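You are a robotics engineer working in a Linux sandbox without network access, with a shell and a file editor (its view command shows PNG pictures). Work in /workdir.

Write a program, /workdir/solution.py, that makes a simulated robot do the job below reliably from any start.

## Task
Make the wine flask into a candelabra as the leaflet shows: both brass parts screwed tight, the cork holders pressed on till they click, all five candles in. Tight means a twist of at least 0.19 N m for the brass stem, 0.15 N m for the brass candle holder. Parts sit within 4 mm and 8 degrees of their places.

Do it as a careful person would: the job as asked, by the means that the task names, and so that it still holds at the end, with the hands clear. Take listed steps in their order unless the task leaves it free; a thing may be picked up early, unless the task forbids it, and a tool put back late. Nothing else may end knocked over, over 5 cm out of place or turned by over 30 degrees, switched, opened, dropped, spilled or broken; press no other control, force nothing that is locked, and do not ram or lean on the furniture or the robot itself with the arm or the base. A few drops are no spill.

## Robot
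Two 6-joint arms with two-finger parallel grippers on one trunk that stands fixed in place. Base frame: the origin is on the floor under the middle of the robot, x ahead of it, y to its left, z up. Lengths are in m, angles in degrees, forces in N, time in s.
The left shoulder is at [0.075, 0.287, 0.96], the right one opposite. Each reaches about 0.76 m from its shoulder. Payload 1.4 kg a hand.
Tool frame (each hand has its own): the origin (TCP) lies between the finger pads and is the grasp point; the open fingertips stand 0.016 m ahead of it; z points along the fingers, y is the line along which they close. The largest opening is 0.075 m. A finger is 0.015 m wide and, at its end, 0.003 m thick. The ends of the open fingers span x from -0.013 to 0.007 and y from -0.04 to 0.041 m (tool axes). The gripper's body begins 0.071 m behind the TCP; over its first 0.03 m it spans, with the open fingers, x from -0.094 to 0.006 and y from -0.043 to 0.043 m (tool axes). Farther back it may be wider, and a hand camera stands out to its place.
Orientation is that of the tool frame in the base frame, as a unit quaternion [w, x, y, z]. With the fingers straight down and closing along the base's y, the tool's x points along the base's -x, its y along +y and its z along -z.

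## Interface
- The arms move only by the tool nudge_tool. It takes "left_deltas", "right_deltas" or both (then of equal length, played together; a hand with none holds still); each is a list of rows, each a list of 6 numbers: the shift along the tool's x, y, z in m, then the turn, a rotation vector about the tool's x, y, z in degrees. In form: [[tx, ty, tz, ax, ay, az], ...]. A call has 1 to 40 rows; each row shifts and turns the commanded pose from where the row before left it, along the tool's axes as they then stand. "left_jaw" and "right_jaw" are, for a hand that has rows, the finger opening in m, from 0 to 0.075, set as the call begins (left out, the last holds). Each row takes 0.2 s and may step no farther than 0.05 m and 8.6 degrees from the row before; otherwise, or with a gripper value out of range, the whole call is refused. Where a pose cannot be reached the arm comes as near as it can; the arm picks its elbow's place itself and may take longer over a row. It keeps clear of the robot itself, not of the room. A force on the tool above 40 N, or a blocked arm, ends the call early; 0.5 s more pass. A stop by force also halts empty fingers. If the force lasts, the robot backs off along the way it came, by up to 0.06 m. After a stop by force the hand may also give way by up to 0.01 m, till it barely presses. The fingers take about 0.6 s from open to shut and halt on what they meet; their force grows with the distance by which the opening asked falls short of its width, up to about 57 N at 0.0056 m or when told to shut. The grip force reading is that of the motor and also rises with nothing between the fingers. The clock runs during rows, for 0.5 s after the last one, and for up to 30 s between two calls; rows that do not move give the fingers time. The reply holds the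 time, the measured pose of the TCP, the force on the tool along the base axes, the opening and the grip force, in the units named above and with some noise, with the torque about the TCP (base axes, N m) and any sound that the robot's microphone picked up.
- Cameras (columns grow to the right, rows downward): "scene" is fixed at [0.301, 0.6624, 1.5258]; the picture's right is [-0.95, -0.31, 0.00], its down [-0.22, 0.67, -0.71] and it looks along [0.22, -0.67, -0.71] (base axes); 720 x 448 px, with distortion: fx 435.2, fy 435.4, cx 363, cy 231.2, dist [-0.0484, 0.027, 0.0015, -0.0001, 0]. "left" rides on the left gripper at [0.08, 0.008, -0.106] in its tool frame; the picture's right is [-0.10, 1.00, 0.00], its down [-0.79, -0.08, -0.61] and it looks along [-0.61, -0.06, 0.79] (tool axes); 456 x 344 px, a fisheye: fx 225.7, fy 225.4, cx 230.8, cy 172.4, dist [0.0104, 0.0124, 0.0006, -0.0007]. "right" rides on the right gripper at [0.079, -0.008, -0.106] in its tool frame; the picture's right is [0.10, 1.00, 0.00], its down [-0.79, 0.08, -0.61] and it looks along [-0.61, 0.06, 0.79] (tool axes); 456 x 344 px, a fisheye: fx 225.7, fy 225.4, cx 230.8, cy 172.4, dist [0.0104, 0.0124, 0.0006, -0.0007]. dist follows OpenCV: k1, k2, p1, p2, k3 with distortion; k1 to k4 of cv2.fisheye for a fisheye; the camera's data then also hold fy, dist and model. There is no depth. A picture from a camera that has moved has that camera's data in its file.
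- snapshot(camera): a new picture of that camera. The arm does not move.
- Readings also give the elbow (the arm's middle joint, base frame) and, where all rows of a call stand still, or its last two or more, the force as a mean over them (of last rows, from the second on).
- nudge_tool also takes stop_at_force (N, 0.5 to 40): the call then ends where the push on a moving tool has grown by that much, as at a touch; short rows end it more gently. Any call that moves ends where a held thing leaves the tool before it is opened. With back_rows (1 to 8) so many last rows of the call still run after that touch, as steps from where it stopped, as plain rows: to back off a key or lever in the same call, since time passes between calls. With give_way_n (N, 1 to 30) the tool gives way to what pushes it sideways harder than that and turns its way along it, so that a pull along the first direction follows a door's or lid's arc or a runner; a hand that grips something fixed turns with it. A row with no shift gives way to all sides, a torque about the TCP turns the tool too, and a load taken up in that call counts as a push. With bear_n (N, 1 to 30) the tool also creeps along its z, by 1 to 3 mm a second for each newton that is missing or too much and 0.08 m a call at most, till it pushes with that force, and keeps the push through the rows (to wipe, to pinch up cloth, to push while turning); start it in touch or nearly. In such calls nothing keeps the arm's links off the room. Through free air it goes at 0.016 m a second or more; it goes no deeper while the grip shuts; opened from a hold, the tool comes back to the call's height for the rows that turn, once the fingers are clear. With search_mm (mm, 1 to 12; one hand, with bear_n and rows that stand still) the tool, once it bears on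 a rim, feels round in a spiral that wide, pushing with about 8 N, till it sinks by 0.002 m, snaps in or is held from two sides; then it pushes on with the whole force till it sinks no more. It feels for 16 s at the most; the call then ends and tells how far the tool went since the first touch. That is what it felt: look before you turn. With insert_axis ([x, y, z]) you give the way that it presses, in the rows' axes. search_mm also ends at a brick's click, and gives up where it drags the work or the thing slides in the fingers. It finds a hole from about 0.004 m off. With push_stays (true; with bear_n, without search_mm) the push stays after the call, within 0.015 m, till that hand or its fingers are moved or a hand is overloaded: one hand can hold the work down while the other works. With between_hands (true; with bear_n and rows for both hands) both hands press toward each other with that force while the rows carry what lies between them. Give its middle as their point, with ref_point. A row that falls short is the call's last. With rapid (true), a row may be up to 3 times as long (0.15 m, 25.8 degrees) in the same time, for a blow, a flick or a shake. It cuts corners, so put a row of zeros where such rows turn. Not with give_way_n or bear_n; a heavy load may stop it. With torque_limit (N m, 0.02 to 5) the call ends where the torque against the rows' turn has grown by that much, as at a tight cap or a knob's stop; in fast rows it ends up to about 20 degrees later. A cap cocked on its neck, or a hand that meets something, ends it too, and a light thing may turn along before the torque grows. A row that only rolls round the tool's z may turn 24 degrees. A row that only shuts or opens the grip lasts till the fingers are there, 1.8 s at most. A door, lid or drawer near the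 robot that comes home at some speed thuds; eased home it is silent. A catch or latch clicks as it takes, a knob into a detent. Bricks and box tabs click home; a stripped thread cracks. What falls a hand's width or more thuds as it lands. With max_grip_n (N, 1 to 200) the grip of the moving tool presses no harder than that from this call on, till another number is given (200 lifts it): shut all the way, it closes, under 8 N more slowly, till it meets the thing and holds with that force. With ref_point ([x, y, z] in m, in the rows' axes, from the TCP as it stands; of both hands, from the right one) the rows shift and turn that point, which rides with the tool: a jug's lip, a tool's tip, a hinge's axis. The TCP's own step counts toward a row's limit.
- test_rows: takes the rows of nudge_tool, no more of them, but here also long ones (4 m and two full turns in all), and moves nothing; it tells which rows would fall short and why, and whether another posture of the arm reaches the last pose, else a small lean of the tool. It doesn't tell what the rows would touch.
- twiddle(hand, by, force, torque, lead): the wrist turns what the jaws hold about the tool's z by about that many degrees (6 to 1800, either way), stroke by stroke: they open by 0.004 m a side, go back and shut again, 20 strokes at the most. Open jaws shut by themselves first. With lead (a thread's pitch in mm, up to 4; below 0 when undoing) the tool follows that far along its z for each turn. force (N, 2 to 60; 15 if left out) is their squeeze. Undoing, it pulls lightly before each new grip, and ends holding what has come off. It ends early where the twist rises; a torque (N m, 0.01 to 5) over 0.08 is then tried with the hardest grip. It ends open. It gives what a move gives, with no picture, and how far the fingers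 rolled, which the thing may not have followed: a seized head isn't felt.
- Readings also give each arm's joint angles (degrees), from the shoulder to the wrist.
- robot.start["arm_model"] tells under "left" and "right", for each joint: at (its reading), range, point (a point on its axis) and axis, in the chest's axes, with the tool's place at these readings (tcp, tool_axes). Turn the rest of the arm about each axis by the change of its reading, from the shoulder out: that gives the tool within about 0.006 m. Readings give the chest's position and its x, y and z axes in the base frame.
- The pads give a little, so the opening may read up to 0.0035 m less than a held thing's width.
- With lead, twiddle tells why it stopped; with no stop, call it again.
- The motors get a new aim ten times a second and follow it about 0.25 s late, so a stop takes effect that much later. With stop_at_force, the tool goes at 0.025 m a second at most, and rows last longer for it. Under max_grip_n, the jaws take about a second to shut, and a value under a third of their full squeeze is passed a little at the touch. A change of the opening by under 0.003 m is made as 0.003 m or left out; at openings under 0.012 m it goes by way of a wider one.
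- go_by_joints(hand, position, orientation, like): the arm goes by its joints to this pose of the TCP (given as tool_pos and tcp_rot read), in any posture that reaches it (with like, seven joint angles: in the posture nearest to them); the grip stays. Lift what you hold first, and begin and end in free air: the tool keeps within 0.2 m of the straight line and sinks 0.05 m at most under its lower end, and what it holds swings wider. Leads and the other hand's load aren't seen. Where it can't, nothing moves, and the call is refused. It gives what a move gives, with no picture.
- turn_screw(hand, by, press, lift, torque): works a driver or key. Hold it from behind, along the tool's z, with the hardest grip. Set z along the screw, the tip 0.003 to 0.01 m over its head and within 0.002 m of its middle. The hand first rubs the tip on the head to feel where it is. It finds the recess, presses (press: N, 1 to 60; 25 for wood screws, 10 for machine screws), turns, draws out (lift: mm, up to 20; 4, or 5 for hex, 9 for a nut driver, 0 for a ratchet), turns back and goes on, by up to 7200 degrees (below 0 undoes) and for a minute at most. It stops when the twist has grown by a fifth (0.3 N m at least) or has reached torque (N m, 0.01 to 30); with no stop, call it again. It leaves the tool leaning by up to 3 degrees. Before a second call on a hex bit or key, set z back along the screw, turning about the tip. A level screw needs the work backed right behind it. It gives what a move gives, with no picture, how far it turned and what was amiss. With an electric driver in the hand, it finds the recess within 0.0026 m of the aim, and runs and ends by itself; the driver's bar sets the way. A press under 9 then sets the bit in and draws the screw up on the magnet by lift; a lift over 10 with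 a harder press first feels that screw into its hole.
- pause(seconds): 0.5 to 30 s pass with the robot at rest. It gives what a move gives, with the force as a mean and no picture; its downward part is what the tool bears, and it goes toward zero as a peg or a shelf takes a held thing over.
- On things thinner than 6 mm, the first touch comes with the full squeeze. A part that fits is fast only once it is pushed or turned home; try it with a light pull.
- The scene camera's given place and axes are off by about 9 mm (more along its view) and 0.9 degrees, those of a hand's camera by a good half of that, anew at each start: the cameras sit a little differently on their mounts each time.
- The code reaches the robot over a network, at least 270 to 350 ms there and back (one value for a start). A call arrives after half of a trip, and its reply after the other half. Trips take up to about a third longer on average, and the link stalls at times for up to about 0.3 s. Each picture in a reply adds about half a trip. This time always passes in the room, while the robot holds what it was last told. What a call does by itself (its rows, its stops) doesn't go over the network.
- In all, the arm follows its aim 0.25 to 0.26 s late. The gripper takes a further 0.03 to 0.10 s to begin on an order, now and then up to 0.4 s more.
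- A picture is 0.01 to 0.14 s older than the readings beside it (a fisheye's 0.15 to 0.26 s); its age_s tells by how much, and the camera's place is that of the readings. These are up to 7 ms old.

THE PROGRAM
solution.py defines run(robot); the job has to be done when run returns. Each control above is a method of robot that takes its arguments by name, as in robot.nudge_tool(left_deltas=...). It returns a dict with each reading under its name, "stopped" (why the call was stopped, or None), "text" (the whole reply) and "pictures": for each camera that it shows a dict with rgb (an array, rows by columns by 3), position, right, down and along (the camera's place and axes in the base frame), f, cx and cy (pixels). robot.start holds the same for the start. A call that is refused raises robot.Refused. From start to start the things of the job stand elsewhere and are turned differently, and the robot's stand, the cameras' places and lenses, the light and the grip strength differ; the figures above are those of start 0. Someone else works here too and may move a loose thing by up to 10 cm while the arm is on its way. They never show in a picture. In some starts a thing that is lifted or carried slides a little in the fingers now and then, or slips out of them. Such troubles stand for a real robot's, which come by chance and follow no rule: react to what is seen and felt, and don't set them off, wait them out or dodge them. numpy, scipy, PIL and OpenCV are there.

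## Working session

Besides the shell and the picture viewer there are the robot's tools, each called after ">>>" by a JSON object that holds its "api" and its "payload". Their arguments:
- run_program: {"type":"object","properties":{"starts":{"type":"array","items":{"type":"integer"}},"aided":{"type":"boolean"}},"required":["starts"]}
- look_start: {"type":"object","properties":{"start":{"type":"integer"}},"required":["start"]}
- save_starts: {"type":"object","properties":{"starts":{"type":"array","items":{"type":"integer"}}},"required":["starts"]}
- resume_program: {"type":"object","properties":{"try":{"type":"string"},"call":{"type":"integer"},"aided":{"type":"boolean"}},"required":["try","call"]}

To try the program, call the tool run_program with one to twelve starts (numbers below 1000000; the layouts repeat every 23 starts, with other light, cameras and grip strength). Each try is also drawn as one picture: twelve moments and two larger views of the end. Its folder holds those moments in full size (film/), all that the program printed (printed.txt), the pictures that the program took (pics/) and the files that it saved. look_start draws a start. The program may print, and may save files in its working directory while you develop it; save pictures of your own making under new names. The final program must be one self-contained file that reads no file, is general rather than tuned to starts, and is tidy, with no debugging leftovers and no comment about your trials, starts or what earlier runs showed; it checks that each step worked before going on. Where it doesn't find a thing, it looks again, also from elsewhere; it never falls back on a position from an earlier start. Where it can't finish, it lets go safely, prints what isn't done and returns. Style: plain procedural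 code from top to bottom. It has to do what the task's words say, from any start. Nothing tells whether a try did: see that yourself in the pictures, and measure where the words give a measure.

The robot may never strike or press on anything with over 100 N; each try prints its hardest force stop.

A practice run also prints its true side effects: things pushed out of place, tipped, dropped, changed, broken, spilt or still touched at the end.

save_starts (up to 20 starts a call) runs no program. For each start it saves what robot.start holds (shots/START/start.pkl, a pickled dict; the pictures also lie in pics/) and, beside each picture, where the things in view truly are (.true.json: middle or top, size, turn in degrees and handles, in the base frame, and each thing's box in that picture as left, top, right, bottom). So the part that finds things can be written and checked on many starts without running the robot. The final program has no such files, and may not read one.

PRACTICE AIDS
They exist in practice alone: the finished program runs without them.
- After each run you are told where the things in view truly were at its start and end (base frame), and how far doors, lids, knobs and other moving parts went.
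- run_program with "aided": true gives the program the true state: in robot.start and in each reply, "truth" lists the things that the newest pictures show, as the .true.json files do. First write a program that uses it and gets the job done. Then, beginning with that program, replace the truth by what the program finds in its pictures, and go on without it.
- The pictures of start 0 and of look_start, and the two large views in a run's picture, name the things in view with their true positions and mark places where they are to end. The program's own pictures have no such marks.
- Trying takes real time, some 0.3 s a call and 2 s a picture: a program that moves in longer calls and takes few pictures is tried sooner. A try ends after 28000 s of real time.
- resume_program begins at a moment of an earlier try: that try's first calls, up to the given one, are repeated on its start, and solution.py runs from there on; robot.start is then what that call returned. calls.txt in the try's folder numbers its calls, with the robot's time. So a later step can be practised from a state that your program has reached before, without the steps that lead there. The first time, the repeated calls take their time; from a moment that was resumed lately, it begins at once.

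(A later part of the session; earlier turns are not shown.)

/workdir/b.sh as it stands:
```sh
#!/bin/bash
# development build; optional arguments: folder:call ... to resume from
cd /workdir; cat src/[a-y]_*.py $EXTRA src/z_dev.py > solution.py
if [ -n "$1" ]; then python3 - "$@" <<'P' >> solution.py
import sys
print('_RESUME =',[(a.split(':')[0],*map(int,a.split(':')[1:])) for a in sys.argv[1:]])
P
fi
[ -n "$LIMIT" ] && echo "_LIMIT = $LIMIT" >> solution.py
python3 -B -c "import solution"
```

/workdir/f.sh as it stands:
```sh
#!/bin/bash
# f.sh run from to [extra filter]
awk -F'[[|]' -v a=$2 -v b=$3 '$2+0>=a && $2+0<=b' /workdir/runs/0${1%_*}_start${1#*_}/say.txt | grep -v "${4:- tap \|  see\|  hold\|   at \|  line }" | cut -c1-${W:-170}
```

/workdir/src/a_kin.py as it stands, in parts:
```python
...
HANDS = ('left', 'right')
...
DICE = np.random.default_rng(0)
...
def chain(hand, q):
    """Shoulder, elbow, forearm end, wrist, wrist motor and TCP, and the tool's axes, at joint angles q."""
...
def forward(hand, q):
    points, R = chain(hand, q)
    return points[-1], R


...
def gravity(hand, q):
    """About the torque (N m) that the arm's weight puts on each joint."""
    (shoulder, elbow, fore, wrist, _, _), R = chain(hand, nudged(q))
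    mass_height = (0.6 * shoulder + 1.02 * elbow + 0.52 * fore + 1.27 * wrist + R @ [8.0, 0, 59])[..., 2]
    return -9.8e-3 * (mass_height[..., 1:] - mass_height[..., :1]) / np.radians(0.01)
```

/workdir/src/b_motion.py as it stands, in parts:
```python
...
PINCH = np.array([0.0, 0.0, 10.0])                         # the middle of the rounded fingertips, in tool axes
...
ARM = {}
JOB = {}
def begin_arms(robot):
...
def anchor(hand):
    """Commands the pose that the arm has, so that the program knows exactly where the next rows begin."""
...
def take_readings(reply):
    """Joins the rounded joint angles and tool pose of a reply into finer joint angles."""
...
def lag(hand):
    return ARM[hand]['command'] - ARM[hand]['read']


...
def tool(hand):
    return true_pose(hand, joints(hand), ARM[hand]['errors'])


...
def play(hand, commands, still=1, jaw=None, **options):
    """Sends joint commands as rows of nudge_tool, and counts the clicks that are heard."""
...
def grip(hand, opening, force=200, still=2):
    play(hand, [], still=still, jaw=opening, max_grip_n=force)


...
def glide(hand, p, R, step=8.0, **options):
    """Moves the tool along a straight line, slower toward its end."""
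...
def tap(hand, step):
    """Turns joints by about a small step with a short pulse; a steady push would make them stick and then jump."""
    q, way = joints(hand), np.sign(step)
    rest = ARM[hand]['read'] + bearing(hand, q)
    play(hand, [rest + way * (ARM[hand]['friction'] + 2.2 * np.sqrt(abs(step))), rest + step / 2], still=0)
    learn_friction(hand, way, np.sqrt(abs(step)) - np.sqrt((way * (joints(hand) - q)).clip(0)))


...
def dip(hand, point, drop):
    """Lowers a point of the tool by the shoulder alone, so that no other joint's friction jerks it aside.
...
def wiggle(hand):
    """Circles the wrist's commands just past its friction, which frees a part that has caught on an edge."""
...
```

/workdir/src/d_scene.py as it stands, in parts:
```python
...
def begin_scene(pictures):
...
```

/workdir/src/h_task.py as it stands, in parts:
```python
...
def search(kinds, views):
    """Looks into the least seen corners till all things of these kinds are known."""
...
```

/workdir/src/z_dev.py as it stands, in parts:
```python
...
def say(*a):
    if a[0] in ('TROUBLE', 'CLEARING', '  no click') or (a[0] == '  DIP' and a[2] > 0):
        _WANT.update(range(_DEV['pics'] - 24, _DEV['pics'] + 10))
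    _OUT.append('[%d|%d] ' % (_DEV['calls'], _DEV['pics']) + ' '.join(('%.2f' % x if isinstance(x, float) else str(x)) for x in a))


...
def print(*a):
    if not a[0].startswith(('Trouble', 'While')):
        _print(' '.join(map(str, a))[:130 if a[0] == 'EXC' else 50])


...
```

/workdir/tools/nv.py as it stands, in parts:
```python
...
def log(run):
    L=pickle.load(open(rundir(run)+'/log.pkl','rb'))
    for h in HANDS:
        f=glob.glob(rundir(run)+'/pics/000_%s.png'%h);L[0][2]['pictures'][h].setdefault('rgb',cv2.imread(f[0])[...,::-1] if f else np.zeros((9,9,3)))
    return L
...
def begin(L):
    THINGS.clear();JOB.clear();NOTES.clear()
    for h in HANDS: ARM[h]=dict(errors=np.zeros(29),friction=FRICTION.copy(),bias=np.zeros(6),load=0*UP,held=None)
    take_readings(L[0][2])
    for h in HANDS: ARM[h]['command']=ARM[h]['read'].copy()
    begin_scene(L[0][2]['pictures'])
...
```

```bash
cd /workdir && cat > /tmp/t3.py <<'E'
from nv import *
for run in ['44_%s'%s for s in '110 111 112 113 114 117 118 127 129 130 131 27'.split()]+['41_%s'%s for s in '5 27 30 31 40 44 47 48 52 55 59 69'.split()]:
  L=log(run);begin(L);last=-9
  for t,c,r in L[1:]:
    x=r.get('text','')
    if 'leant' in x or 'short by' in x:
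        if c['call']-last>8:
            take_readings(r);h='left' if re.search('left [\w ]*(leant|out of)',x) else 'right';q=ARM[h]['read'];P=chain(h,q)[0]
            print(run,c['call'],h,q.round(),'elb',P[1].round(),'fore',P[2].round(),'wr',P[3].round(),'tcp',P[5].round(),re.findall(r"meet [^;]*|joint \d at|short by [\d.]+|\w+ leant",x))
        last=c['call']
E
./py /tmp/t3.py 2>&1 | sed 's/\. / /g; s/  */ /g' | cut -c1-250;  W=330 ./f.sh 44_112 340 380 " tap \|  see\|  hold"
```

```text
/tmp/t3.py:8: SyntaxWarning: invalid escape sequence '\w'
 take_readings(r);h='left' if re.search('left [\w ]*(leant|out of)',x) else 'right';q=ARM[h]['read'];P=chain(h,q)[0]
44_110 511 left [ 98 -8 82 74 147 55.] elb [ 63 318 1221.] fore [ 31 102 1348.] wr [ 25 63 1285.] tcp [ 138 4 1170.] ["meet the robot's body", 'short by 0.012']
44_110 1151 left [ 99 -12 88 76 147 54.] elb [ 65 336 1218.] fore [ 32 117 1338.] wr [ 27 81 1273.] tcp [ 140 28 1155.] ["meet the robot's body", 'short by 0.016']
44_110 1197 left [101 -15 90 81 147 58.] elb [ 69 347 1215.] fore [ 28 131 1338.] wr [ 22 101 1270.] tcp [ 135 50 1150.] ["meet the robot's body", 'short by 0.01']
44_110 1238 left [109 -24 115 61 160 64.] elb [ 89 384 1200.] fore [ 9 152 1257.] wr [ -2 119 1192.] tcp [ 123 46 1098.] ["meet the robot's body", 'short by 0.013']
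44_110 1284 left [104 -18 97 78 146 59.] elb [ 75 359 1211.] fore [ 19 136 1316.] wr [ 12 108 1248.] tcp [ 117 52 1124.] ["meet the robot's body", 'short by 0.018', 'forearm leant']
44_110 1325 left [102 -16 91 82 145 59.] elb [ 71 352 1214.] fore [ 26 136 1337.] wr [ 20 108 1268.] tcp [ 126 56 1143.] ["meet the robot's body", 'short by 0.023']
44_110 1606 left [100 -10 74 71 145 44.] elb [ 65 327 1220.] fore [ 31 137 1383.] wr [ 22 85 1331.] tcp [ 128 2 1224.] ["meet the robot's body", 'short by 0.017']
44_110 1649 left [105 -24 110 52 146 47.] elb [ 83 386 1200.] fore [ 21 154 1278.] wr [ 9 106 1222.] tcp [ 109 20 1112.] ["meet the robot's body", 'short by 0.009']
44_110 1729 left [105 -24 113 49 146 47.] elb [ 82 385 1201.] fore [ 21 150 1267.] wr [ 8 102 1212.] tcp [ 109 16 1102.] ["meet the robot's body", 'short by 0.003']
44_110 1882 left [ 99 -17 110 72 144 71.] elb [ 69 357 1212.] fore [ 31 111 1258.] wr [ 28 92 1187.] tcp [ 133 55 1056.] ["meet the robot's body", 'short by 0.012']
44_112 379 left [ 48 37 19 85 107 47.] elb [ 180 166 1170.] fore [ 294 38 1355.] wr [ 324 3 1298.] tcp [ 393 -45 1147.] ['joint 4 at', 'short by 0.016']
44_127 1225 left [102 -24 125 53 153 59.] elb [ 77 385 1201.] fore [ 27 138 1213.] wr [ 20 107 1146.] tcp [ 144 55 1038.] ["meet the robot's body", 'short by 0.004', 'forearm leant']
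44_127 1402 left [ 97 -1 96 65 137 62.] elb [ 58 284 1224.] fore [ 30 36 1262.] wr [ 27 10 1192.] tcp [ 119 -30 1053.] ["meet the robot's body", 'short by 0.007', 'forearm leant']
44_127 1444 left [ 97 -6 96 70 134 65.] elb [ 61 306 1223.] fore [ 29 63 1280.] wr [ 26 38 1210.] tcp [ 109 -4 1065.] ["meet the robot's body", 'short by 0.004', 'wrist leant']
44_127 1789 left [104 -24 120 62 156 64.] elb [ 81 383 1202.] fore [ 19 141 1236.] wr [ 13 114 1167.] tcp [ 139 61 1064.] ["meet the robot's body", 'short by 0.013', 'forearm leant']
44_127 1831 left [104 -20 114 76 155 78.] elb [ 77 366 1209.] fore [ 16 125 1250.] wr [ 13 113 1177.] tcp [ 141 72 1069.] ["meet the robot's body", 'short by 0.014']
44_127 1871 left [ 97 -9 114 44 152 52.] elb [ 63 323 1220.] fore [ 30 73 1218.] wr [ 25 35 1155.] tcp [ 150 -17 1048.] ["meet the robot's body", 'short by 0.003', 'wrist leant']
44_127 1926 left [104 -20 100 75 157 61.] elb [ 78 370 1208.] fore [ 21 146 1309.] wr [ 13 115 1242.] tcp [ 141 59 1142.] ["meet the robot's body", 'short by 0.022', 'forearm leant']
41_5 216 left [ -2 66 94 88 127 -31.] elb [ 321 310 1068.] fore [462 315 859.] wr [394 312 830.] tcp [266 427 819.] ['forearm leant']
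41_27 999 right [ 36 19 121 44 87 81.] elb [ 147 -236 1209.] fore [ 310 -116 1059.] wr [ 306 -119 985.] tcp [261 -88 822.] ['forearm leant']
41_27 1069 right [ 24 21 124 42 97 -56.] elb [ 165 -254 1207.] fore [ 338 -179 1039.] wr [ 329 -183 965.] tcp [ 312 -254 809.] ['forearm leant']
41_31 1031 right [ 25 -21 133 51 115 33.] elb [ -7 -331 1207.] fore [ 219 -226 1170.] wr [ 239 -218 1099.] tcp [ 268 -257 934.] ['meet the other arm', 'short by 0.007']
41_48 876 left [36 47 19 81 86 -5.] elb [ 233 175 1139.] fore [ 396 57 1292.] wr [ 428 34 1230.] tcp [ 468 -3 1067.] ['short by 0.004']
41_55 1448 left [ 10 53 20 74 24 -54.] elb [ 287 260 1119.] fore [ 501 222 1248.] wr [ 540 215 1186.] tcp [ 549 74 1088.] ['short by 0.009']
[341|91]   down [-0.2 -0.8 -0.2] [0.7 1.3 0.2]
[345|92]   ON dark l 0.50 0.79 0.93 False [ 0.1 -0.1 -0. ] 0.30
[346|93]   ON dark r 0.62 0.62 0.97 False [ 0.1  0.  -0.2] 0.20
[346|93] STEP put the pale arm across it
[346|93] bring pale 8.44
[346|93] fetch pale left [477. 298. 753.] pitch 25.00
[352|94]   at 50 [ 2.3 -3.5 51.3] moved [ 0. -0. -0.]
[354|95]   at 20 [ 1.3 -1.  22.3] moved [ 0.  0. -0.]
[356|96]   at 0.30 [-1.   0.2  0.8] moved [ 0.  0. -0.]
[357|96]   got 17.00 [-1.   0.4  0.7]
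[360|97]   watch right 9.35 290.00 True
[363|99]   line [-0.54 -0.67 12.98] miss 1.97 askew 0.7
[379|99] TEXT ['left hand out of reach, approached as far as the arm can: row 1 (row 1: joint 4 at its end (1 is at the shoulder); short by 0.016 m and 3.0 degrees)']
[380|99] TROUBLE the left arm was stopped: something is in its way 
```

```bash
cd /workdir && cat > tools/q.py <<'E'
# q.py run hand from to: joints, lag and tool position by call
from nv import *
L=log(sys.argv[1]);begin(L);h=sys.argv[2]
for (t,c,r),(_,n,_) in zip(L[1:],L[2:]):
    if int(sys.argv[3])<=c['call']<=int(sys.argv[4]) and t!='snapshot':
        take_readings(r);print(c['call'],t[:5],ARM[h]['read'].round(1),'lag',(n['arm'][h]['command']-ARM[h]['read']).round(1),'bias',n['arm'][h]['bias'].round(1),forward(h,ARM[h]['read'])[0].round())
E
./py tools/q.py 44_112 left 356 381 | sed 's/  */ /g';  W=330 ./f.sh 44_112 360 380 "xx" | head -40;  ./py tools/q.py 44_110 left 546 556 | sed 's/  */ /g'; W=330 ./f.sh 44_110 505 520 " tap \|  see\|  hold"
```

```text
357 nudge [ 8.6 43.6 96.1 35.4 114. 84.6] lag [-0.4 1.2 1.2 -1.4 0.9 0.6] bias [-0.1 -0.4 0.3 -0.3 -0.2 -0.1] [483. 264. 760.]
358 nudge [ 8.7 38.2 92.8 44.7 114. 85. ] lag [-0.5 -2.3 -0.5 0.2 0.9 0.2] bias [-0.1 -0.5 0.4 -0.5 -0.2 -0.1] [482. 263. 809.]
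360 nudge [ 48.6 33.5 48.2 78.9 106.8 46.6] lag [ 0.2 0.6 1.2 -1.5 0.9 0.4] bias [-0.1 -0.7 0.4 -0.5 -0.2 -0.2] [ 372. -27. 1036.]
361 nudge [ 48.6 33.5 48.2 78.9 106.8 46.6] lag [ 0.2 0.6 1.3 -1.5 0.9 0.4] bias [-0.1 -0.7 0.4 -0.5 -0.2 -0.2] [ 372. -27. 1036.]
364 nudge [ 48.6 34.9 48.5 78.5 106.8 46.6] lag [ 0.3 0.5 1. -1.1 0.9 0.4] bias [-0.1 -0.7 0.4 -0.5 -0.2 -0.2] [ 374. -29. 1024.]
365 nudge [ 48.5 34.9 46.6 79.6 107.1 46.5] lag [-0. -0.8 2.2 -1.4 -0.4 -0.1] bias [-0.1 -0.7 0.4 -0.6 -0.2 -0.2] [ 375. -28. 1033.]
366 nudge [ 48.5 34.9 44.9 81.2 107.1 46.5] lag [-0.1 -0.7 2. -1.9 -0.2 -0.1] bias [-0.1 -0.7 0.4 -0.7 -0.2 -0.2] [ 373. -26. 1040.]
367 nudge [ 48.4 34.8 44.3 82. 107.1 46.5] lag [-0. -0.7 0.9 -1.4 -0.2 -0.1] bias [-0.1 -0.7 0.4 -0.8 -0.2 -0.2] [ 372. -24. 1043.]
368 nudge [ 48.4 34.8 43.5 82.6 107.1 46.5] lag [-0.1 -0.8 1.1 -1.4 -0.2 -0.2] bias [-0.1 -0.7 0.4 -1. -0.2 -0.2] [ 372. -24. 1046.]
369 nudge [ 48.4 34.8 43.1 82.8 107.2 46.5] lag [-0.1 -0.7 0.7 -1.2 -0.3 -0.2] bias [-0.1 -0.7 0.4 -1. -0.2 -0.2] [ 372. -24. 1048.]
370 nudge [ 48.4 34.8 42.7 83.1 107.2 46.5] lag [-0.1 -0.7 0.7 -1.3 -0.2 -0.1] bias [-0.1 -0.7 0.4 -1. -0.2 -0.2] [ 372. -23. 1050.]
371 nudge [ 48.5 34.8 41.7 83.6 107.2 46.5] lag [-0.2 -0.7 1.3 -1.5 -0.2 -0.1] bias [-0.1 -0.7 0.4 -1.1 -0.2 -0.2] [ 371. -24. 1055.]
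372 nudge [ 48.4 34.7 39.8 84.2 107.2 46.5] lag [-0. -0.7 2.2 -1.6 -0.2 -0.2] bias [-0.1 -0.7 0.4 -1.2 -0.2 -0.2] [ 373. -24. 1064.]
373 nudge [ 48.4 34.7 37.4 85.7 107.2 46.5] lag [-0.1 -0.8 2.7 -2.3 -0.3 -0.1] bias [-0.1 -0.7 0.4 -1.3 -0.2 -0.2] [ 372. -23. 1074.]
374 nudge [ 48.4 34.6 34.6 85.9 107.2 46.5] lag [-0.1 -0.7 3.1 -1.1 -0.2 -0.1] bias [-0.1 -0.7 0.4 -1.1 -0.2 -0.2] [ 374. -26. 1088.]
375 nudge [ 48.5 35.5 30.3 85.9 107.2 46.5] lag [-0.2 -1.6 4.6 -0.6 -0.2 -0.2] bias [-0.1 -0.7 0.4 -0.6 -0.2 -0.2] [ 379. -32. 1102.]
376 nudge [ 48.4 35.8 26.8 85.4 107.3 46.5] lag [-0. -1. 3.8 0.3 -0.3 -0.1] bias [-0.1 -0.7 0.4 -0.2 -0.2 -0.2] [ 384. -37. 1119.]
377 nudge [ 48.4 36.2 23.5 84.9 107.3 46.5] lag [-0. -1.2 3.5 0.7 -0.2 -0.2] bias [-0.1 -0.7 0.4 0.2 -0.2 -0.2] [ 389. -41. 1133.]
378 nudge [ 48.3 36.9 19.6 84.8 107.4 46.5] lag [-0. -1.5 4.2 0.7 -0.2 -0.1] bias [-0.1 -0.7 0.4 -0.5 -0.2 -0.2] [ 392. -44. 1148.]
379 nudge [ 48.3 37.3 19.2 84.8 107.4 46.5] lag [0. 0. 0. 0. 0. 0.] bias [0. 0. 0. 0. 0. 0.] [ 393. -45. 1147.]
380 go_by [ 48.3 37.2 19.3 84.7 107.4 46.5] lag [-0. 0. -0. 0.1 -0. 0. ] bias [0. 0. 0. 0. 0. 0.] [ 393. -45. 1148.]
381 nudge [ 48.3 37.7 17.9 85.2 107.4 46.5] lag [ 0. -0.6 1.3 -0.7 0. 0. ] bias [0. 0. 0. 0. 0. 0.] [ 393. -45. 1150.]
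[360|97]   watch right 9.35 290.00 True
[362|98]   see all l 0.72 2 False
[362|98]   see stem l 0.00 0
[362|98]   see dark l 0.76 1
[362|98]   see pan l 0.62 1
[362|98]   hold l 0.74 1 False [-20.5  -0.2  30.9] [-0.42 -0.   -0.91]
[363|99]   see all r 0.68 1 False
[363|99]   see stem r 0.72 0
[363|99]   see dark r 0.63 1
[363|99]   see pan r 0.63 1
[363|99]   hold r 0.66 2 False [-20.4  -0.2  30.4] [-0.42 -0.   -0.91]
[363|99]   line [-0.54 -0.67 12.98] miss 1.97 askew 0.7
[365|99]     tap [-1.1  2.4]
[366|99]     tap [-2.6  3.1]
[367|99]     tap [-1.5  1.9]
[368|99]     tap [-0.4  0.6]
[369|99]     tap [-0.2  0.4]
[370|99]     tap [-0.8  0.7]
[371|99]     tap [-0.8  0.7]
[372|99]     tap [-1.2  1.2]
[373|99]     tap [-3.1  3.5]
[374|99]     tap [-3.1  3.4]
[375|99]     tap [-7.1  8.1]
[376|99]     tap [-14.4  16.5]
[377|99]     tap [-20.9  23.8]
[378|99]     tap [-26.7  30.4]
[379|99] TEXT ['left hand out of reach, approached as far as the arm can: row 1 (row 1: joint 4 at its end (1 is at the shoulder); short by 0.016 m and 3.0 degrees)']
[380|99] TROUBLE the left arm was stopped: something is in its way 
547 nudge [ 90.4 -9.8 101.8 46.7 143.2 43.1] lag [ 0.9 6.8 6.4 -18.4 -1. -3. ] bias [ 0.4 0.4 0.4 -0.4 -0.1 -0.4] [ 173. -29. 1102.]
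548 go_by [ 90.4 -9.8 101.8 46.7 143.2 43.1] lag [ 0.9 6.8 6.4 -18.4 -1. -3. ] bias [ 0.4 0.4 0.4 -0.4 -0.1 -0.4] [ 173. -29. 1102.]
549 nudge [ 90.4 -9.8 101.9 46.6 143.2 42.9] lag [ 0.9 6.8 6.3 -18.3 -1. -2.8] bias [ 0.4 0.4 0.4 -0.4 -0.1 -0.4] [ 173. -29. 1101.]
550 nudge [ -7.3 41.7 75.8 57.9 61.3 -81.7] lag [ 8.8 5.3 5.3 -15.5 -2.3 7.6] bias [ 0.8 0.8 0.8 -0.8 -0.5 0. ] [515. 316. 857.]
552 nudge [ -7.1 43.4 81.3 52.1 61. -81.3] lag [ 10. 7.2 4.5 -15.2 -2.8 9.1] bias [ 1.2 1.2 1.2 -1.2 -0.9 0.4] [506. 312. 821.]
554 nudge [ -6.5 45.2 84.4 47.9 60.4 -80.8] lag [ 10.2 8. 2.9 -14.7 -2.7 9.3] bias [ 1.6 1.6 1.4 -1.6 -1.2 0.8] [500. 306. 796.]
556 nudge [-14.9 44.8 79.1 61.4 61. -87.7] lag [ 10. 2. 6.8 -15. -1.7 7.7] bias [ 1.6 1.6 1.4 -1.6 -1.2 0.8] [476. 367. 821.]
[506|128]   at 0.30 [-0.3  0.4  1.5] moved [0.  0.1 0. ]
[507|128]   got 16.80 [0.2 0.3 1.3]
[510|129]   watch left 4.84 258.00 True
[511|129] TEXT ["left hand out of reach, approached as far as the arm can: row 32 (row 32: the arm would meet the robot's body; short by 0.012 m and 2.0 degrees)"]
[515|131]   line [ 0.49  1.11 20.8 ] miss 5.62 askew 0.7
```

```bash
cd /workdir && ./py tools/q.py 44_112 left 285 357 | sed 's/  */ /g';  W=230 ./f.sh 44_112 285 341 " tap \|  see\|  hold\|  line"
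```

```text
287 nudge [ 40. 15.3 83.2 40.4 79.1 -10.8] lag [-0. 0.9 -0.3 -0.1 -0.1 -0.1] bias [-0. -0.4 0. -0. -0. -0.1] [ 401. -17. 1029.]
290 nudge [ 40.3 15.2 95.7 27.7 79.2 -10.7] lag [ 0.3 1.1 0.8 -1.4 0.8 0.5] bias [-0. -0.4 0. -0. -0. -0.1] [400. -19. 976.]
291 nudge [ 40.3 15.3 95.7 27.7 79.2 -10.7] lag [ 0.3 0.9 0.8 -1.4 0.8 0.6] bias [-0. -0.4 0. -0. -0. -0.1] [400. -18. 975.]
294 nudge [ 40.2 15.2 95.6 28. 79.1 -10.7] lag [ 0.1 -0.4 0.1 -0.3 0.1 -0.1] bias [-0. -0.4 0. -0. -0. -0.1] [400. -18. 975.]
295 nudge [ 40.2 15.2 95.6 28. 79.2 -10.7] lag [ 0. -0.4 0.1 -0.3 -0. -0.1] bias [-0. -0.4 0. -0. -0. -0.1] [399. -18. 975.]
296 nudge [ 40.2 14.7 88.1 36.2 79.1 -10.8] lag [ 0. -1.6 -0.9 0.7 0.1 -0.1] bias [-0. -0.4 0.1 -0.2 -0. -0.1] [ 399. -17. 1011.]
299 nudge [ 40.2 14.7 88.1 36.2 79.1 -10.8] lag [ 0. -1.6 -0.9 0.7 0.1 -0.1] bias [-0. -0.4 0.1 -0.2 -0. -0.1] [ 399. -17. 1011.]
300 go_by [ 40.2 14.7 88.1 36.2 79.1 -10.8] lag [ 0. -1.6 -0.9 0.7 0.1 -0.1] bias [-0. -0.4 0.1 -0.2 -0. -0.1] [ 399. -17. 1011.]
301 nudge [ 40.2 14.7 88.1 36.2 79.1 -10.8] lag [ 0.1 -1.6 -0.9 0.7 0.1 -0.1] bias [-0. -0.4 0.1 -0.2 -0. -0.1] [ 399. -17. 1011.]
302 nudge [ 1.5 51.5 71.6 34.7 124.7 60.8] lag [-0.4 1.4 -0.8 -1.3 -0.6 -0.8] bias [-0. -0.2 0.2 -0.2 -0. -0.1] [594. 349. 818.]
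304 nudge [ 1.9 54.9 73.6 30.5 125. 60.3] lag [ 0.4 1.2 1.5 -1.7 1.1 -0.5] bias [-0. -0.2 0.3 -0.4 0.1 -0.1] [590. 347. 782.]
306 nudge [ 1.9 56.9 74.8 26.7 125.1 60.4] lag [ 0.4 1.5 1. -1.2 1.3 0.7] bias [-0. -0.1 0.1 -0.2 0.1 -0.1] [591. 347. 762.]
308 nudge [ 2. 56.9 74.8 26.5 125.3 60.5] lag [ 0.3 1.5 1. -1. 1.1 0.7] bias [-0. -0.1 0.1 -0.2 0.1 -0.1] [592. 347. 762.]
309 nudge [ 2. 52.4 72.6 33.7 125.3 60.5] lag [ 0.2 -2.2 -1.4 1.2 1. 0.6] bias [-0. -0.3 -0.1 -0. 0.1 -0.1] [590. 346. 806.]
311 nudge [ 31.7 21.7 56.8 74. 55.4 -50.6] lag [ 0.2 -2. -0. 0.7 -1.5 -1.1] bias [-0. -0.3 -0.1 -0. 0.1 -0.1] [ 389. 19. 1096.]
312 nudge [ 31. 23.9 65.3 64.6 55.1 -51.6] lag [-0.5 0.2 2.2 -1.8 -1.4 -0.6] bias [-0. -0.7 0.3 -0.2 -0.1 -0. ] [ 410. 12. 1047.]
313 nudge [ 31. 23.9 65.3 64.6 55.1 -51.6] lag [-0.5 0.1 2.2 -1.8 -1.4 -0.6] bias [-0. -0.7 0.3 -0.2 -0.1 -0. ] [ 410. 12. 1047.]
316 nudge [ 31. 21.9 70. 60.9 54.9 -51.1] lag [-0.5 -2.2 1.4 -1.3 -1.7 0.4] bias [-0. -0.7 0.4 -0.1 -0.3 -0. ] [ 407. 13. 1040.]
317 nudge [ 31.1 21.9 70.1 61.9 54.4 -51.1] lag [-0.1 -0.8 0.2 -1. 0. 0. ] bias [-0. -0.7 0.4 -0.2 -0.2 -0. ] [ 402. 13. 1039.]
318 nudge [ 31.2 21.9 70. 61.2 54.8 -51.1] lag [-0.1 -0.8 0.3 0.2 -0.5 -0.1] bias [-0. -0.7 0.4 -0.1 -0.2 -0. ] [ 405. 12. 1039.]
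319 nudge [ 31.3 21.9 70. 61.9 54.8 -51.1] lag [-0.1 -0.7 0.3 -0.8 -0.3 -0.1] bias [-0. -0.7 0.4 -0.2 -0.2 -0. ] [ 402. 12. 1039.]
320 nudge [ 31.3 21.9 70.1 61.3 54.8 -51.1] lag [-0.1 -0.8 0.3 -0. -0.3 0. ] bias [-0. -0.7 0.4 -0.2 -0.2 -0. ] [ 404. 11. 1039.]
323 nudge [ 31.3 21.9 70. 61.2 55. -51.1] lag [ 0. -0.8 0.3 -0.4 -0.5 -0.1] bias [-0. -0.7 0.4 -0.3 -0.3 -0. ] [ 405. 11. 1039.]
324 nudge [ 31.2 21.9 70. 61.3 54.9 -51.1] lag [ 0.1 -0.8 0.3 -0.5 -0.4 -0. ] bias [-0. -0.7 0.4 -0.4 -0.4 -0. ] [ 405. 12. 1039.]
325 nudge [ 31.3 21.9 70.1 61.2 54.9 -51.2] lag [-0. -0.7 0.2 -0.5 -0.5 0. ] bias [-0. -0.7 0.4 -0.5 -0.4 -0. ] [ 405. 12. 1039.]
326 nudge [ 31.2 21.9 70.1 61.2 54.9 -51.2] lag [-0. -0.8 0.3 -0.7 -0.5 -0.1] bias [-0. -0.7 0.4 -0.6 -0.5 -0. ] [ 405. 12. 1039.]
327 nudge [ 31.1 21.9 70.1 61.2 54.8 -51.2] lag [ 0.1 -0.8 0.3 -0.7 -0.5 0. ] bias [-0. -0.7 0.4 -0.6 -0.5 -0. ] [ 406. 12. 1039.]
328 nudge [ 31.1 21.9 70.1 61.1 54.8 -51.2] lag [ 0. -0.8 0.3 -0.7 -0.6 -0. ] bias [-0. -0.7 0.4 -0.7 -0.5 -0. ] [ 406. 12. 1039.]
331 nudge [ 31.2 23.3 70.2 61.1 54.8 -51.2] lag [-0.1 0.7 0.1 -0.7 -0.6 -0. ] bias [-0. -0.7 0.4 -0.7 -0.5 -0. ] [ 407. 11. 1028.]
334 nudge [ 31.5 22.1 81.4 50.7 54.8 -50.5] lag [ 0.2 -2.1 1.9 -2.4 -0.5 0.1] bias [-0. -0.7 0.4 -0.7 -0.5 -0. ] [405. 9. 987.]
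335 nudge [ 31.5 22.2 82. 50.1 54.8 -50.5] lag [ 0.3 1. 1.3 -1.8 -0.5 0.1] bias [-0. -0.7 0.4 -0.7 -0.5 -0. ] [405. 9. 983.]
336 nudge [ 31.5 22.3 82. 50.1 54.8 -50.5] lag [ 0.3 1.3 1.3 -1.8 -0.5 0.1] bias [-0. -0.7 0.4 -0.7 -0.5 -0. ] [405. 9. 983.]
337 nudge [ 31.5 22.3 82. 50.1 54.8 -50.5] lag [ 0.3 1.7 1.3 -1.8 -0.5 0.1] bias [-0. -0.7 0.4 -0.7 -0.5 -0. ] [405. 9. 983.]
338 nudge [ 31.5 22.3 82.1 50. 54.8 -50.5] lag [ 0.2 2. 1.3 -1.7 -0.5 0.1] bias [-0. -0.7 0.4 -0.7 -0.5 -0. ] [405. 8. 983.]
339 nudge [ 31.5 22.4 82. 50.1 54.6 -50.5] lag [ 0.3 1.9 1.3 -0.9 -0.4 0.1] bias [-0. -0.7 0.4 -0.7 -0.5 -0. ] [405. 8. 983.]
342 nudge [ 31.3 22.2 81.9 50.2 54.6 -50.6] lag [ 0.2 -0.6 0.4 -0.8 -0.5 0.1] bias [-0. -0.7 0.4 -0.7 -0.5 -0. ] [406. 10. 984.]
343 nudge [ 31.2 22.2 81.9 50.2 54.6 -50.6] lag [ 0.2 -0.5 0.4 -0.8 -0.5 0. ] bias [-0. -0.7 0.4 -0.7 -0.5 -0. ] [406. 10. 984.]
344 nudge [ 31.4 22.9 72.7 58.8 54.6 -50.6] lag [ 0.1 0.7 -0.3 0.2 -0.5 0. ] bias [-0. -0.7 0.5 -0.8 -0.5 -0. ] [ 405. 9. 1020.]
347 nudge [ 31.4 22.9 72.7 58.8 54.6 -50.6] lag [ 0.1 0.7 -0.3 0.2 -0.5 0. ] bias [-0. -0.7 0.5 -0.8 -0.5 -0. ] [ 405. 9. 1020.]
348 go_by [ 31.4 22.9 72.7 58.8 54.6 -50.6] lag [ 0.1 0.7 -0.3 0.2 -0.5 0. ] bias [-0. -0.7 0.5 -0.8 -0.5 -0. ] [ 405. 9. 1020.]
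349 nudge [ 31.4 22.9 72.7 58.8 54.6 -50.6] lag [ 0.1 0.7 -0.3 0.2 -0.5 0. ] bias [-0. -0.7 0.5 -0.8 -0.5 -0. ] [ 405. 9. 1020.]
350 nudge [ 10.6 36.3 86.4 49.6 102.5 58.5] lag [-0.5 0.9 1.9 -1.9 1.4 2.1] bias [-0. -0.7 0.5 -0.8 -0.5 -0. ] [477. 221. 845.]
351 nudge [ 8.9 37.7 93.1 43.3 113.5 84.7] lag [-0.6 0.8 1.6 -1.4 0.9 0.5] bias [-0.1 -0.7 0.5 -0.6 -0.4 -0.1] [486. 260. 811.]
353 nudge [ 8.7 40.6 95.7 37.7 113.7 84.3] lag [-0.5 1.4 1.1 -0.8 1. -0.5] bias [-0.1 -0.4 0.3 -0.2 -0.2 -0.1] [485. 262. 782.]
355 nudge [ 8.7 43.6 96.1 35.4 114. 84.6] lag [-0.4 1.2 1.2 -1.4 0.9 0.5] bias [-0.1 -0.4 0.3 -0.3 -0.2 -0.1] [483. 264. 760.]
357 nudge [ 8.6 43.6 96.1 35.4 114. 84.6] lag [-0.4 1.2 1.2 -1.4 0.9 0.6] bias [-0.1 -0.4 0.3 -0.3 -0.2 -0.1] [483. 264. 760.]
[289|73]   DIP pan 0 [ 0.3 -0.6 -4.1] [-0.   0.9 -0.3 -0.1 -0.1 -0.1]
[293|75]   down [-0.2  0.1  1.5] [ 0.5  1.3 -0.1]
[297|76]   ON pan l 0.70 1.00 0.94 False [ 0.1 -0.2 -0.4] 0.30
[298|77]   ON pan r 0.61 1.00 0.93 False [-0.2 -0.2  0.3] 0.40
[298|77] STEP put the dark arm on
[298|77] bring dark 6.23
[298|77] fetch dark left [592. 381. 753.] pitch 40.00
[303|78]   at 50 [ 3.6 -1.  56. ] moved [ 0.  -0.1 -0. ]
[305|79]   at 20 [-1.1 -0.8 21.4] moved [ 0.1 -0.1 -0. ]
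[307|80]   at 0.30 [ 0.2 -0.9  1.8] moved [ 0.1  0.  -0. ]
[308|80]   got 17.00 [ 0.7 -0.9  1.7]
[312|81]   watch right 4.54 250.00 True
[333|89]   DIP dark 0 [ 0.9 -0.4 -4.4] [-0.1  0.7  0.1 -0.7 -0.6 -0. ]
[341|91]   down [-0.2 -0.8 -0.2] [0.7 1.3 0.2]
```

```bash
cd /workdir && head -c 1500 runs/044_start112/calls.txt; grep -n "go_by" runs/044_start112/calls.txt | head -12 | cut -c1-200; ls runs/044_start112; cat > /tmp/t4.py <<'E'
from nv import *
R=[]
for s in '111 112 113 114 117 118 129 130 131 27'.split():
  L=log('44_'+s);begin(L)
  for h in HANDS:
    rows=[];anch=0
    for (t,c,r),(_,n,_) in zip(L[3:],L[4:]):
        if t=='snapshot': continue
        take_readings(r);q=ARM[h]['read'];d=q-c['arm'][h]['read']
        if t=='go_by_joints' and not c['arm'][h]['bias'].any(): anch=c['call']
        if t=='nudge_tool' and 1.5<abs(d[2])<12 and abs(d).max()<14:
            rows.append((c['call']-anch,np.sign(d[2]),n['arm'][h]['command'][2]-q[2] ,gravity(h,q)[2],q[2],c['call'],*forward(h,q)[0]))
    a=np.array(rows);X=np.c_[a[:,1],a[:,1]*abs(a[:,3]),np.ones(len(a))];w=np.ones(len(a))
    for _ in range(5):
        co=np.linalg.lstsq(X*w[:,None],a[:,2]*w,rcond=None)[0];res=a[:,2]-X@co;w=1/np.sqrt(1+(res/.2)**2)
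    R.append(np.c_[a,res]);print(s,h,len(a),co.round(2),'rms',res.std().round(2),[(int(x[5]),int(x[0]),int(x[4]),round(e,1)) for x,e in zip(a,res) if abs(e)>.8][:8])
R=np.concatenate(R)
for lo,hi in (0,15),(15,40),(40,80),(80,150),(150,300),(300,999):
    m=(R[:,0]>=lo)&(R[:,0]<hi);print(lo,hi,m.sum(),np.percentile(abs(R[m,-1]),[50,90]).round(2),[(e,np.mean(R[k,-1]).round(2),np.std(R[k,-1]).round(2)) for e in (50,70,90,110) if (k:=m&(abs(R[:,4]-e-10)<10)).any()])
E
./py /tmp/t4.py | sed 's/np.float64//g'
```

```text
1 0.9 s go_by_joints
2 1.9 s go_by_joints
3 4.9 s nudge_tool
4 5.9 s go_by_joints
5 10.7 s nudge_tool
6 11.8 s go_by_joints
7 17.0 s nudge_tool
8 18.2 s nudge_tool
9 18.5 s snapshot
10 24.4 s nudge_tool
11 26.0 s nudge_tool
12 26.3 s snapshot
13 30.0 s nudge_tool
14 32.1 s nudge_tool
15 32.4 s snapshot
16 37.1 s nudge_tool
17 38.5 s nudge_tool
18 38.8 s snapshot
19 42.6 s nudge_tool
20 44.0 s nudge_tool
21 44.3 s snapshot
22 51.1 s nudge_tool
23 52.1 s go_by_joints
24 57.3 s nudge_tool
25 58.5 s nudge_tool
26 58.8 s snapshot
27 63.5 s nudge_tool
28 65.2 s nudge_tool
29 65.5 s snapshot
30 69.4 s nudge_tool
31 71.0 s nudge_tool
32 71.2 s snapshot
33 76.1 s nudge_tool
34 77.5 s nudge_tool
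35 77.8 s snapshot
36 81.6 s nudge_tool
37 83.0 s nudge_tool
38 83.3 s snapshot
39 89.4 s nudge_tool
40 90.4 s go_by_joints
41 109.0 s nudge_tool
42 116.3 s nudge_tool
43 116.6 s snapshot
44 120.1 s nudge_tool
45 120.4 s snapshot
46 123.3 s nudge_tool
47 123.6 s snapshot
48 125.3 s nudge_tool
49 126.5 s nudge_tool
50 128.5 s nudge_tool
51 132.1 s nudge_tool
52 132.4 s snapshot
53 141.4 s nudge_tool
54 141.7 s snapshot
55 145.1 s nudge_tool
56 145.4 s snapshot
57 148.1 s nudge_tool
58 149.3 s nudge_tool
59 150.8 s nudge_tool
60 154.3 s nudge_tool
61 154.7 s snapshot
62 165.5 s nudge_tool
63 166.5 s go_by_joints
64 168.1 s nudge_tool
65 174.2 s nudge_tool
66 174.5 s snapshot
67 176.1 s nudge_tool
68 177.5 s nudge_tool
69 183.1 s nudge_tool
70 184.3 s nudge_tool
71 185.7 s nudge_tool
72 191.1 s nu1:1 0.9 s go_by_joints
2:2 1.9 s go_by_joints
4:4 5.9 s go_by_joints
6:6 11.8 s go_by_joints
23:23 52.1 s go_by_joints
40:40 90.4 s go_by_joints
63:63 166.5 s go_by_joints
73:73 192.1 s go_by_joints
77:77 206.8 s go_by_joints
81:81 220.8 s go_by_joints
102:102 284.0 s go_by_joints
132:132 350.4 s go_by_joints
calls.txt
film
film.png
jpg.pkl
kept.pkl
log.pkl
notes.pkl
pics
printed.txt
say.txt
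solution.py
111 left 28 [ 0.46  0.12 -0.3 ] rms 0.42 [(703, 45, 63, (-1.0)), (791, 133, 43, (-1.2))]
111 right 56 [ 0.36  0.17 -0.02] rms 0.86 [(96, 9, 78, (-4.7)), (98, 11, 85, (-3.3)), (1022, 226, 46, (1.2)), (1154, 358, 62, (0.8))]
112 left 51 [ 0.66  0.07 -0.05] rms 1.71 [(183, 51, 107, (-0.9)), (312, 59, 65, (1.3)), (334, 81, 81, (1.0)), (365, 112, 46, (3.2)), (366, 113, 44, (3.0)), (372, 119, 39, (3.2)), (373, 120, 37, (3.7)), (374, 121, 34, (4.1))]
112 right 35 [ 0.84  0.03 -0.1 ] rms 0.8 [(117, 15, 66, (-4.3)), (740, 266, 58, (-1.0))]
113 left 35 [ 0.61  0.11 -0.17] rms 0.3 [(794, 39, 45, (0.9))]
113 right 48 [ 0.05  0.24 -0.11] rms 0.76 [(133, 50, 81, (-4.1)), (597, 203, 77, (-0.9)), (744, 350, 56, (-2.5)), (1289, 311, 62, (0.8))]
114 left 26 [-0.48  0.34  0.07] rms 0.44 [(132, 18, 34, (0.9)), (624, 68, 62, (0.9)), (814, 32, 55, (0.9)), (1392, 41, 108, (1.0))]
114 right 68 [ 0.34  0.15 -0.17] rms 0.74 [(63, 23, 41, (0.8)), (164, 29, 99, (-3.8)), (170, 35, 87, (-3.8)), (372, 35, 78, (1.1)), (569, 55, 58, (-0.9))]
117 left 31 [ 0.08  0.21 -0.02] rms 0.33 []
117 right 40 [ 0.51  0.13 -0.11] rms 0.77 [(86, 42, 63, (0.9)), (91, 47, 65, (-4.4)), (717, 293, 53, (-0.8))]
118 left 37 [ 0.22  0.18 -0.1 ] rms 0.32 [(310, 64, 57, (0.9))]
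118 right 45 [ 0.38  0.15 -0.18] rms 0.86 [(130, 11, 79, (-3.7)), (132, 13, 84, (-3.0)), (134, 15, 86, (-2.8)), (1122, 344, 48, (-0.9))]
129 left 34 [ 0.42  0.11 -0.26] rms 0.67 [(793, 229, 51, (3.0)), (929, 127, 122, (-1.7))]
129 right 71 [ 0.15  0.18 -0.08] rms 0.73 [(115, 9, 71, (-4.8)), (446, 113, 79, (-2.5)), (1260, 334, 80, (1.1)), (1987, 38, 60, (-1.0))]
130 left 26 [ 0.64  0.04 -0.12] rms 0.41 [(492, 189, 40, (1.2))]
130 right 65 [ 0.11  0.17 -0.21] rms 0.83 [(154, 9, 94, (-4.5)), (158, 13, 84, (-3.9)), (176, 31, 54, (-1.1)), (1209, 60, 50, (-1.8))]
131 left 32 [0.25 0.16 0.14] rms 0.49 [(324, 61, 43, (1.0)), (349, 86, 57, (1.0)), (392, 129, 55, (1.3))]
131 right 47 [ 0.33  0.18 -0.25] rms 0.86 [(137, 31, 78, (-4.2)), (139, 33, 85, (-3.6)), (154, 48, 60, (-1.2))]
27 left 34 [0.12 0.18 0.08] rms 0.36 [(756, 60, 51, (1.0))]
27 right 45 [0.33 0.16 0.06] rms 1.0 [(92, 9, 94, (-4.7)), (98, 15, 84, (-4.0)), (1399, 406, 58, (1.3)), (1485, 492, 100, (1.0))]
0 15 139 [0.19 0.59] [(50, (-0.04), (0.37)), (70, (-0.64), (1.42)), (90, (-0.38), (1.17)), (110, (0.02), (0.16))]
15 40 103 [0.22 0.89] [(50, (-0.32), (1.09)), (70, (-0.46), (1.39)), (90, (-0.18), (0.83)), (110, (0.07), (0.28))]
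40 80 189 [0.2  0.72] [(50, (-0.16), (0.92)), (70, (-0.12), (0.61)), (90, (0.01), (0.36)), (110, (-0.02), (0.21))]
80 150 196 [0.26 0.71] [(50, (0.08), (0.46)), (70, (-0.05), (0.49)), (90, (-0.1), (0.31)), (110, (-0.19), (0.5))]
150 300 140 [0.23 0.67] [(50, (0.05), (0.7)), (70, (0.1), (0.4)), (90, (0.18), (0.28)), (110, (0.05), (0.18))]
300 999 87 [0.3  0.69] [(50, (0.13), (0.77)), (70, (0.13), (0.37)), (90, (0.15), (0.39)), (110, (0.02), (0.31))]
```

```bash
cd /workdir && cat > exp/drift.py <<'E'


def run(robot):
    begin_arms(robot); begin_scene(robot.start['pictures']); JOB['steps'] = []
    h = 'left'
    def go(q, hand=h):
        a = ARM[hand]['command']
        play(hand, np.linspace(a, q, int(abs(q - a).max() / 5) + 3)[1:], still=2)
    A = np.array([10, 25, 36, 75, 100, 40.]); B = np.array([-40, 5, 36, 30, 60, -40.]); C = np.array([-20, 0, 75, 60, 90, 0.])
    go(C, 'right')
    def bias(q):
        out = []
        for s in (1, -1):
            go(q + 4 * s); play(h, np.linspace(q + 4 * s, q, 6)[1:], still=3); out.append(lag(h))
        return np.mean(out, 0).round(2)
    def measure(tag):
        say(tag, bias(A), bias(B))
    measure('start  ')
    go(A); anchor(h); measure('anchorA')
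    go(B); anchor(h); measure('anchorB')
    go(C); anchor(h); measure('anchorC')
    for _ in range(10):
        go(C + DICE.uniform(-1, 1, 6) * [25, 12, 12, 25, 50, 80])
    measure('random ')
    for k in range(6):
        grip(h, 40 * (k % 2), 40)
    measure('grips  ')
    for _ in range(4):
        go(C + DICE.uniform(-1, 1, 6) * [25, 12, 12, 25, 50, 80], 'right'); anchor('right')
    measure('other  ')
    go(C)
    for _ in range(25):
        tap(h, np.r_[0, 0, 0, DICE.uniform(-.3, .3, 2), 0])
    measure('taps   ')
    go(C)
    for _ in range(6):
        p, R = tool(h); glide(h, p + DICE.uniform(-12, 12, 3), R, step=3); dip(h, PINCH, 5); wiggle(h)
    measure('glides ')
    go(C); anchor(h); measure('anchorC')
E
EXTRA=exp/drift.py ./b.sh
```

```text
(no output)
```

>>> {"api": "run_program", "payload": {"starts": [112,129], "aided": true}}

```text
start 112: the program ran to its end; ended at 401 s after 160 calls; force stops 0; side effects: none; picture: runs/045_start112/film.png
truly, at the start (base frame, m): copper drip pan middle [0.537, 0.115, 0.745], turned -91.0 degrees; wooden bead middle [0.472, 0.12, 0.752], turned 52.0 degrees; dark arm middle [0.604, 0.377, 0.753], turned 65.0 degrees; pale arm middle [0.49, 0.294, 0.753], turned 76.0 degrees; tin drip dish middle [0.354, 0.051, 0.744], turned -78.0 degrees; red candle middle [0.491, -0.211, 0.787], turned -121.0 degrees; tin drip dish middle [0.621, 0.062, 0.744], turned -94.0 degrees; red candle middle [0.472, -0.242, 0.787], turned -121.0 degrees; tin drip dish middle [0.352, 0.151, 0.744], turned 176.0 degrees; red candle middle [0.454, -0.273, 0.787], turned -121.0 degrees; tin drip dish middle [0.359, 0.317, 0.744], turned -159.0 degrees; red candle middle [0.435, -0.303, 0.787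], turned -121.0 degrees; tin drip dish middle [0.461, 0.473, 0.744], turned -35.0 degrees; white candle middle [0.417, -0.334, 0.787], turned -121.0 degrees; brass stem middle [0.265, 0.011, 0.758], turned -172.0 degrees; brass candle holder middle [0.344, -0.142, 0.754], turned 8.0 degrees
truly, at the end (base frame, m): copper drip pan middle [0.537, 0.115, 0.745], turned -91.0 degrees; wooden bead middle [0.472, 0.12, 0.752], turned 52.0 degrees; dark arm middle [0.604, 0.377, 0.753], turned 65.0 degrees; pale arm middle [0.49, 0.294, 0.753], turned 76.0 degrees; tin drip dish middle [0.354, 0.051, 0.744], turned -78.0 degrees; red candle middle [0.491, -0.211, 0.787], turned -121.0 degrees; tin drip dish middle [0.621, 0.062, 0.744], turned -94.0 degrees; red candle middle [0.472, -0.242, 0.787], turned -121.0 degrees; tin drip dish middle [0.352, 0.151, 0.744], turned 176.0 degrees; red candle middle [0.454, -0.273, 0.787], turned -121.0 degrees; tin drip dish middle [0.359, 0.317, 0.744], turned -159.0 degrees; red candle middle [0.435, -0.303, 0.787], turned -121.0 degrees; tin drip dish middle [0.461, 0.473, 0.744], turned -35.0 degrees; white candle middle [0.417, -0.334, 0.787], turned -121.0 degrees; brass stem middle [0.265, 0.011, 0.758], turned -172.0 degrees; brass candle holder middle [0.344, -0.142, 0.754], turned 8.0 degrees
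calls 160 steps left 0

start 129: the program ran to its end; ended at 404 s after 160 calls; force stops 0; side effects: none; picture: runs/045_start129/film.png
truly, at the start (base frame, m): copper drip pan middle [0.632, -0.083, 0.745], turned -14.0 degrees; wooden bead middle [0.334, -0.199, 0.752], turned 165.0 degrees; dark arm middle [0.582, 0.216, 0.753], turned -96.0 degrees; pale arm middle [0.465, 0.056, 0.753], turned 4.0 degrees; tin drip dish middle [0.503, 0.182, 0.744], turned -164.0 degrees; red candle middle [0.534, -0.256, 0.787], turned -84.0 degrees; tin drip dish middle [0.416, 0.224, 0.744], turned -163.0 degrees; red candle middle [0.538, -0.292, 0.787], turned -84.0 degrees; tin drip dish middle [0.325, -0.028, 0.744], turned -123.0 degrees; red candle middle [0.541, -0.328, 0.787], turned -84.0 degrees; tin drip dish middle [0.426, 0.118, 0.744], turned 155.0 degrees; red candle middle [0.545, -0.363, 0.787], turned -84.0 degrees; tin drip dish middle [0.424, 0.343, 0.744], turned 60.0 degrees; white candle middle [0.549, -0.399, 0.787], turned -84.0 degrees; brass stem middle [0.645, 0.011, 0.758], turned 25.0 degrees; brass candle holder middle [0.688, -0.233, 0.754], turned 51.0 degrees
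truly, at the end (base frame, m): copper drip pan middle [0.632, -0.083, 0.745], turned -14.0 degrees; wooden bead middle [0.334, -0.199, 0.752], turned 165.0 degrees; dark arm middle [0.582, 0.216, 0.753], turned -96.0 degrees; pale arm middle [0.465, 0.056, 0.753], turned 4.0 degrees; tin drip dish middle [0.503, 0.182, 0.744], turned -164.0 degrees; red candle middle [0.534, -0.256, 0.787], turned -84.0 degrees; tin drip dish middle [0.416, 0.224, 0.744], turned -163.0 degrees; red candle middle [0.538, -0.292, 0.787], turned -84.0 degrees; tin drip dish middle [0.325, -0.028, 0.744], turned -123.0 degrees; red candle middle [0.541, -0.328, 0.787], turned -84.0 degrees; tin drip dish middle [0.426, 0.118, 0.744], turned 155.0 degrees; red candle middle [0.545, -0.363, 0.787], turned -84.0 degrees; tin drip dish middle [0.424, 0.343, 0.744], turned 60.0 degrees; white candle middle [0.549, -0.399, 0.787], turned -84.0 degrees; brass stem middle [0.645, 0.011, 0.758], turned 25.0 degrees; brass candle holder middle [0.688, -0.233, 0.754], turned 51.0 degrees
calls 160 steps left 0
```

```bash
cd /workdir && cat runs/045_start112/say.txt runs/045_start129/say.txt | cut -c1-200
```

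```text
[11|0] start   [-0.08 -0.14 -0.81  0.17  0.04 -0.08] [ 0.28 -0.15 -0.3  -0.05  0.16 -0.13]
[21|0] anchorA [ 0.1  -0.27 -0.11  0.05  0.23  0.08] [ 0.13  0.16 -0.9   0.18  0.25  0.  ]
[31|0] anchorB [-0.07 -0.54  0.79 -0.39 -0.04  0.01] [-0.01 -0.3   0.99 -0.47  0.04  0.1 ]
[41|0] anchorC [ 0.02 -0.82  0.17 -0.52  0.04 -0.06] [-0.01 -0.   -0.43  0.01  0.1   0.12]
[59|0] random  [-0.33 -0.63  0.45 -0.48 -0.23 -0.18] [-0.12 -0.22 -0.1  -0.14 -0.06  0.14]
[73|0] grips   [-0.24 -0.51  0.02 -0.26 -0.14  0.03] [-0.17  0.66 -1.47  0.53 -0.17  0.12]
[89|0] other   [-0.09  0.05 -0.13  0.22  0.02  0.  ] [-0.66  0.21 -0.26 -0.56 -0.68  0.32]
[123|0] taps    [-0.17  0.23 -1.33  0.31 -0.16 -0.09] [-0.22  0.19 -0.53  0.02 -0.3   0.09]
[150|0] glides  [-0.14  0.08 -0.27  0.34 -0.1  -0.1 ] [-0.28  0.65 -1.32  0.27 -0.25  0.24]
[160|0] anchorC [-0.09 -0.75  0.18 -0.67  0.11 -0.1 ] [ 0.03 -0.06 -0.69 -0.18 -0.01  0.13]
[160|0] real 155.05 cpu 0.85 robot 400.60
[11|0] start   [-0.11 -0.93  0.61 -0.52 -0.16 -0.01] [-0.23 -0.2  -0.27 -0.22 -0.24  0.18]
[21|0] anchorA [-0.03 -0.13 -0.19 -0.06  0.06  0.  ] [-0.13  0.06 -0.53  0.19 -0.05  0.13]
[31|0] anchorB [-0.03 -0.35 -0.14  0.03 -0.09 -0.09] [-0.07 -0.29  0.54  0.04  0.06  0.06]
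[41|0] anchorC [-0.01 -0.04 -0.61  0.28  0.09  0.12] [-0.12 -0.07 -0.32 -0.14 -0.07  0.01]
[59|0] random  [-0.02 -0.11 -0.74 -0.01 -0.04 -0.01] [-0.09  0.22 -0.59  0.04  0.01 -0.  ]
[73|0] grips   [-0.07 -0.05 -0.25  0.05 -0.04  0.02] [-0.21  0.41 -0.38  0.11 -0.22  0.01]
[89|0] other   [-0.07  0.15 -0.81  0.39  0.   -0.06] [-0.2  -0.1  -0.27 -0.57 -0.2   0.13]
[123|0] taps    [-0.14 -0.25 -0.09 -0.14 -0.15 -0.12] [-0.34  0.15 -0.53 -0.52 -0.39  0.5 ]
[150|0] glides  [-0.1  -0.3   0.61 -0.24 -0.14  0.  ] [-0.3  -0.66  0.75 -1.19 -0.3   0.37]
[160|0] anchorC [-0.05 -0.24 -0.37  0.08 -0.04 -0.16] [ 0.05  0.05 -0.58 -0.08  0.26 -0.13]
[160|0] real 160.25 cpu 0.86 robot 404.20
```

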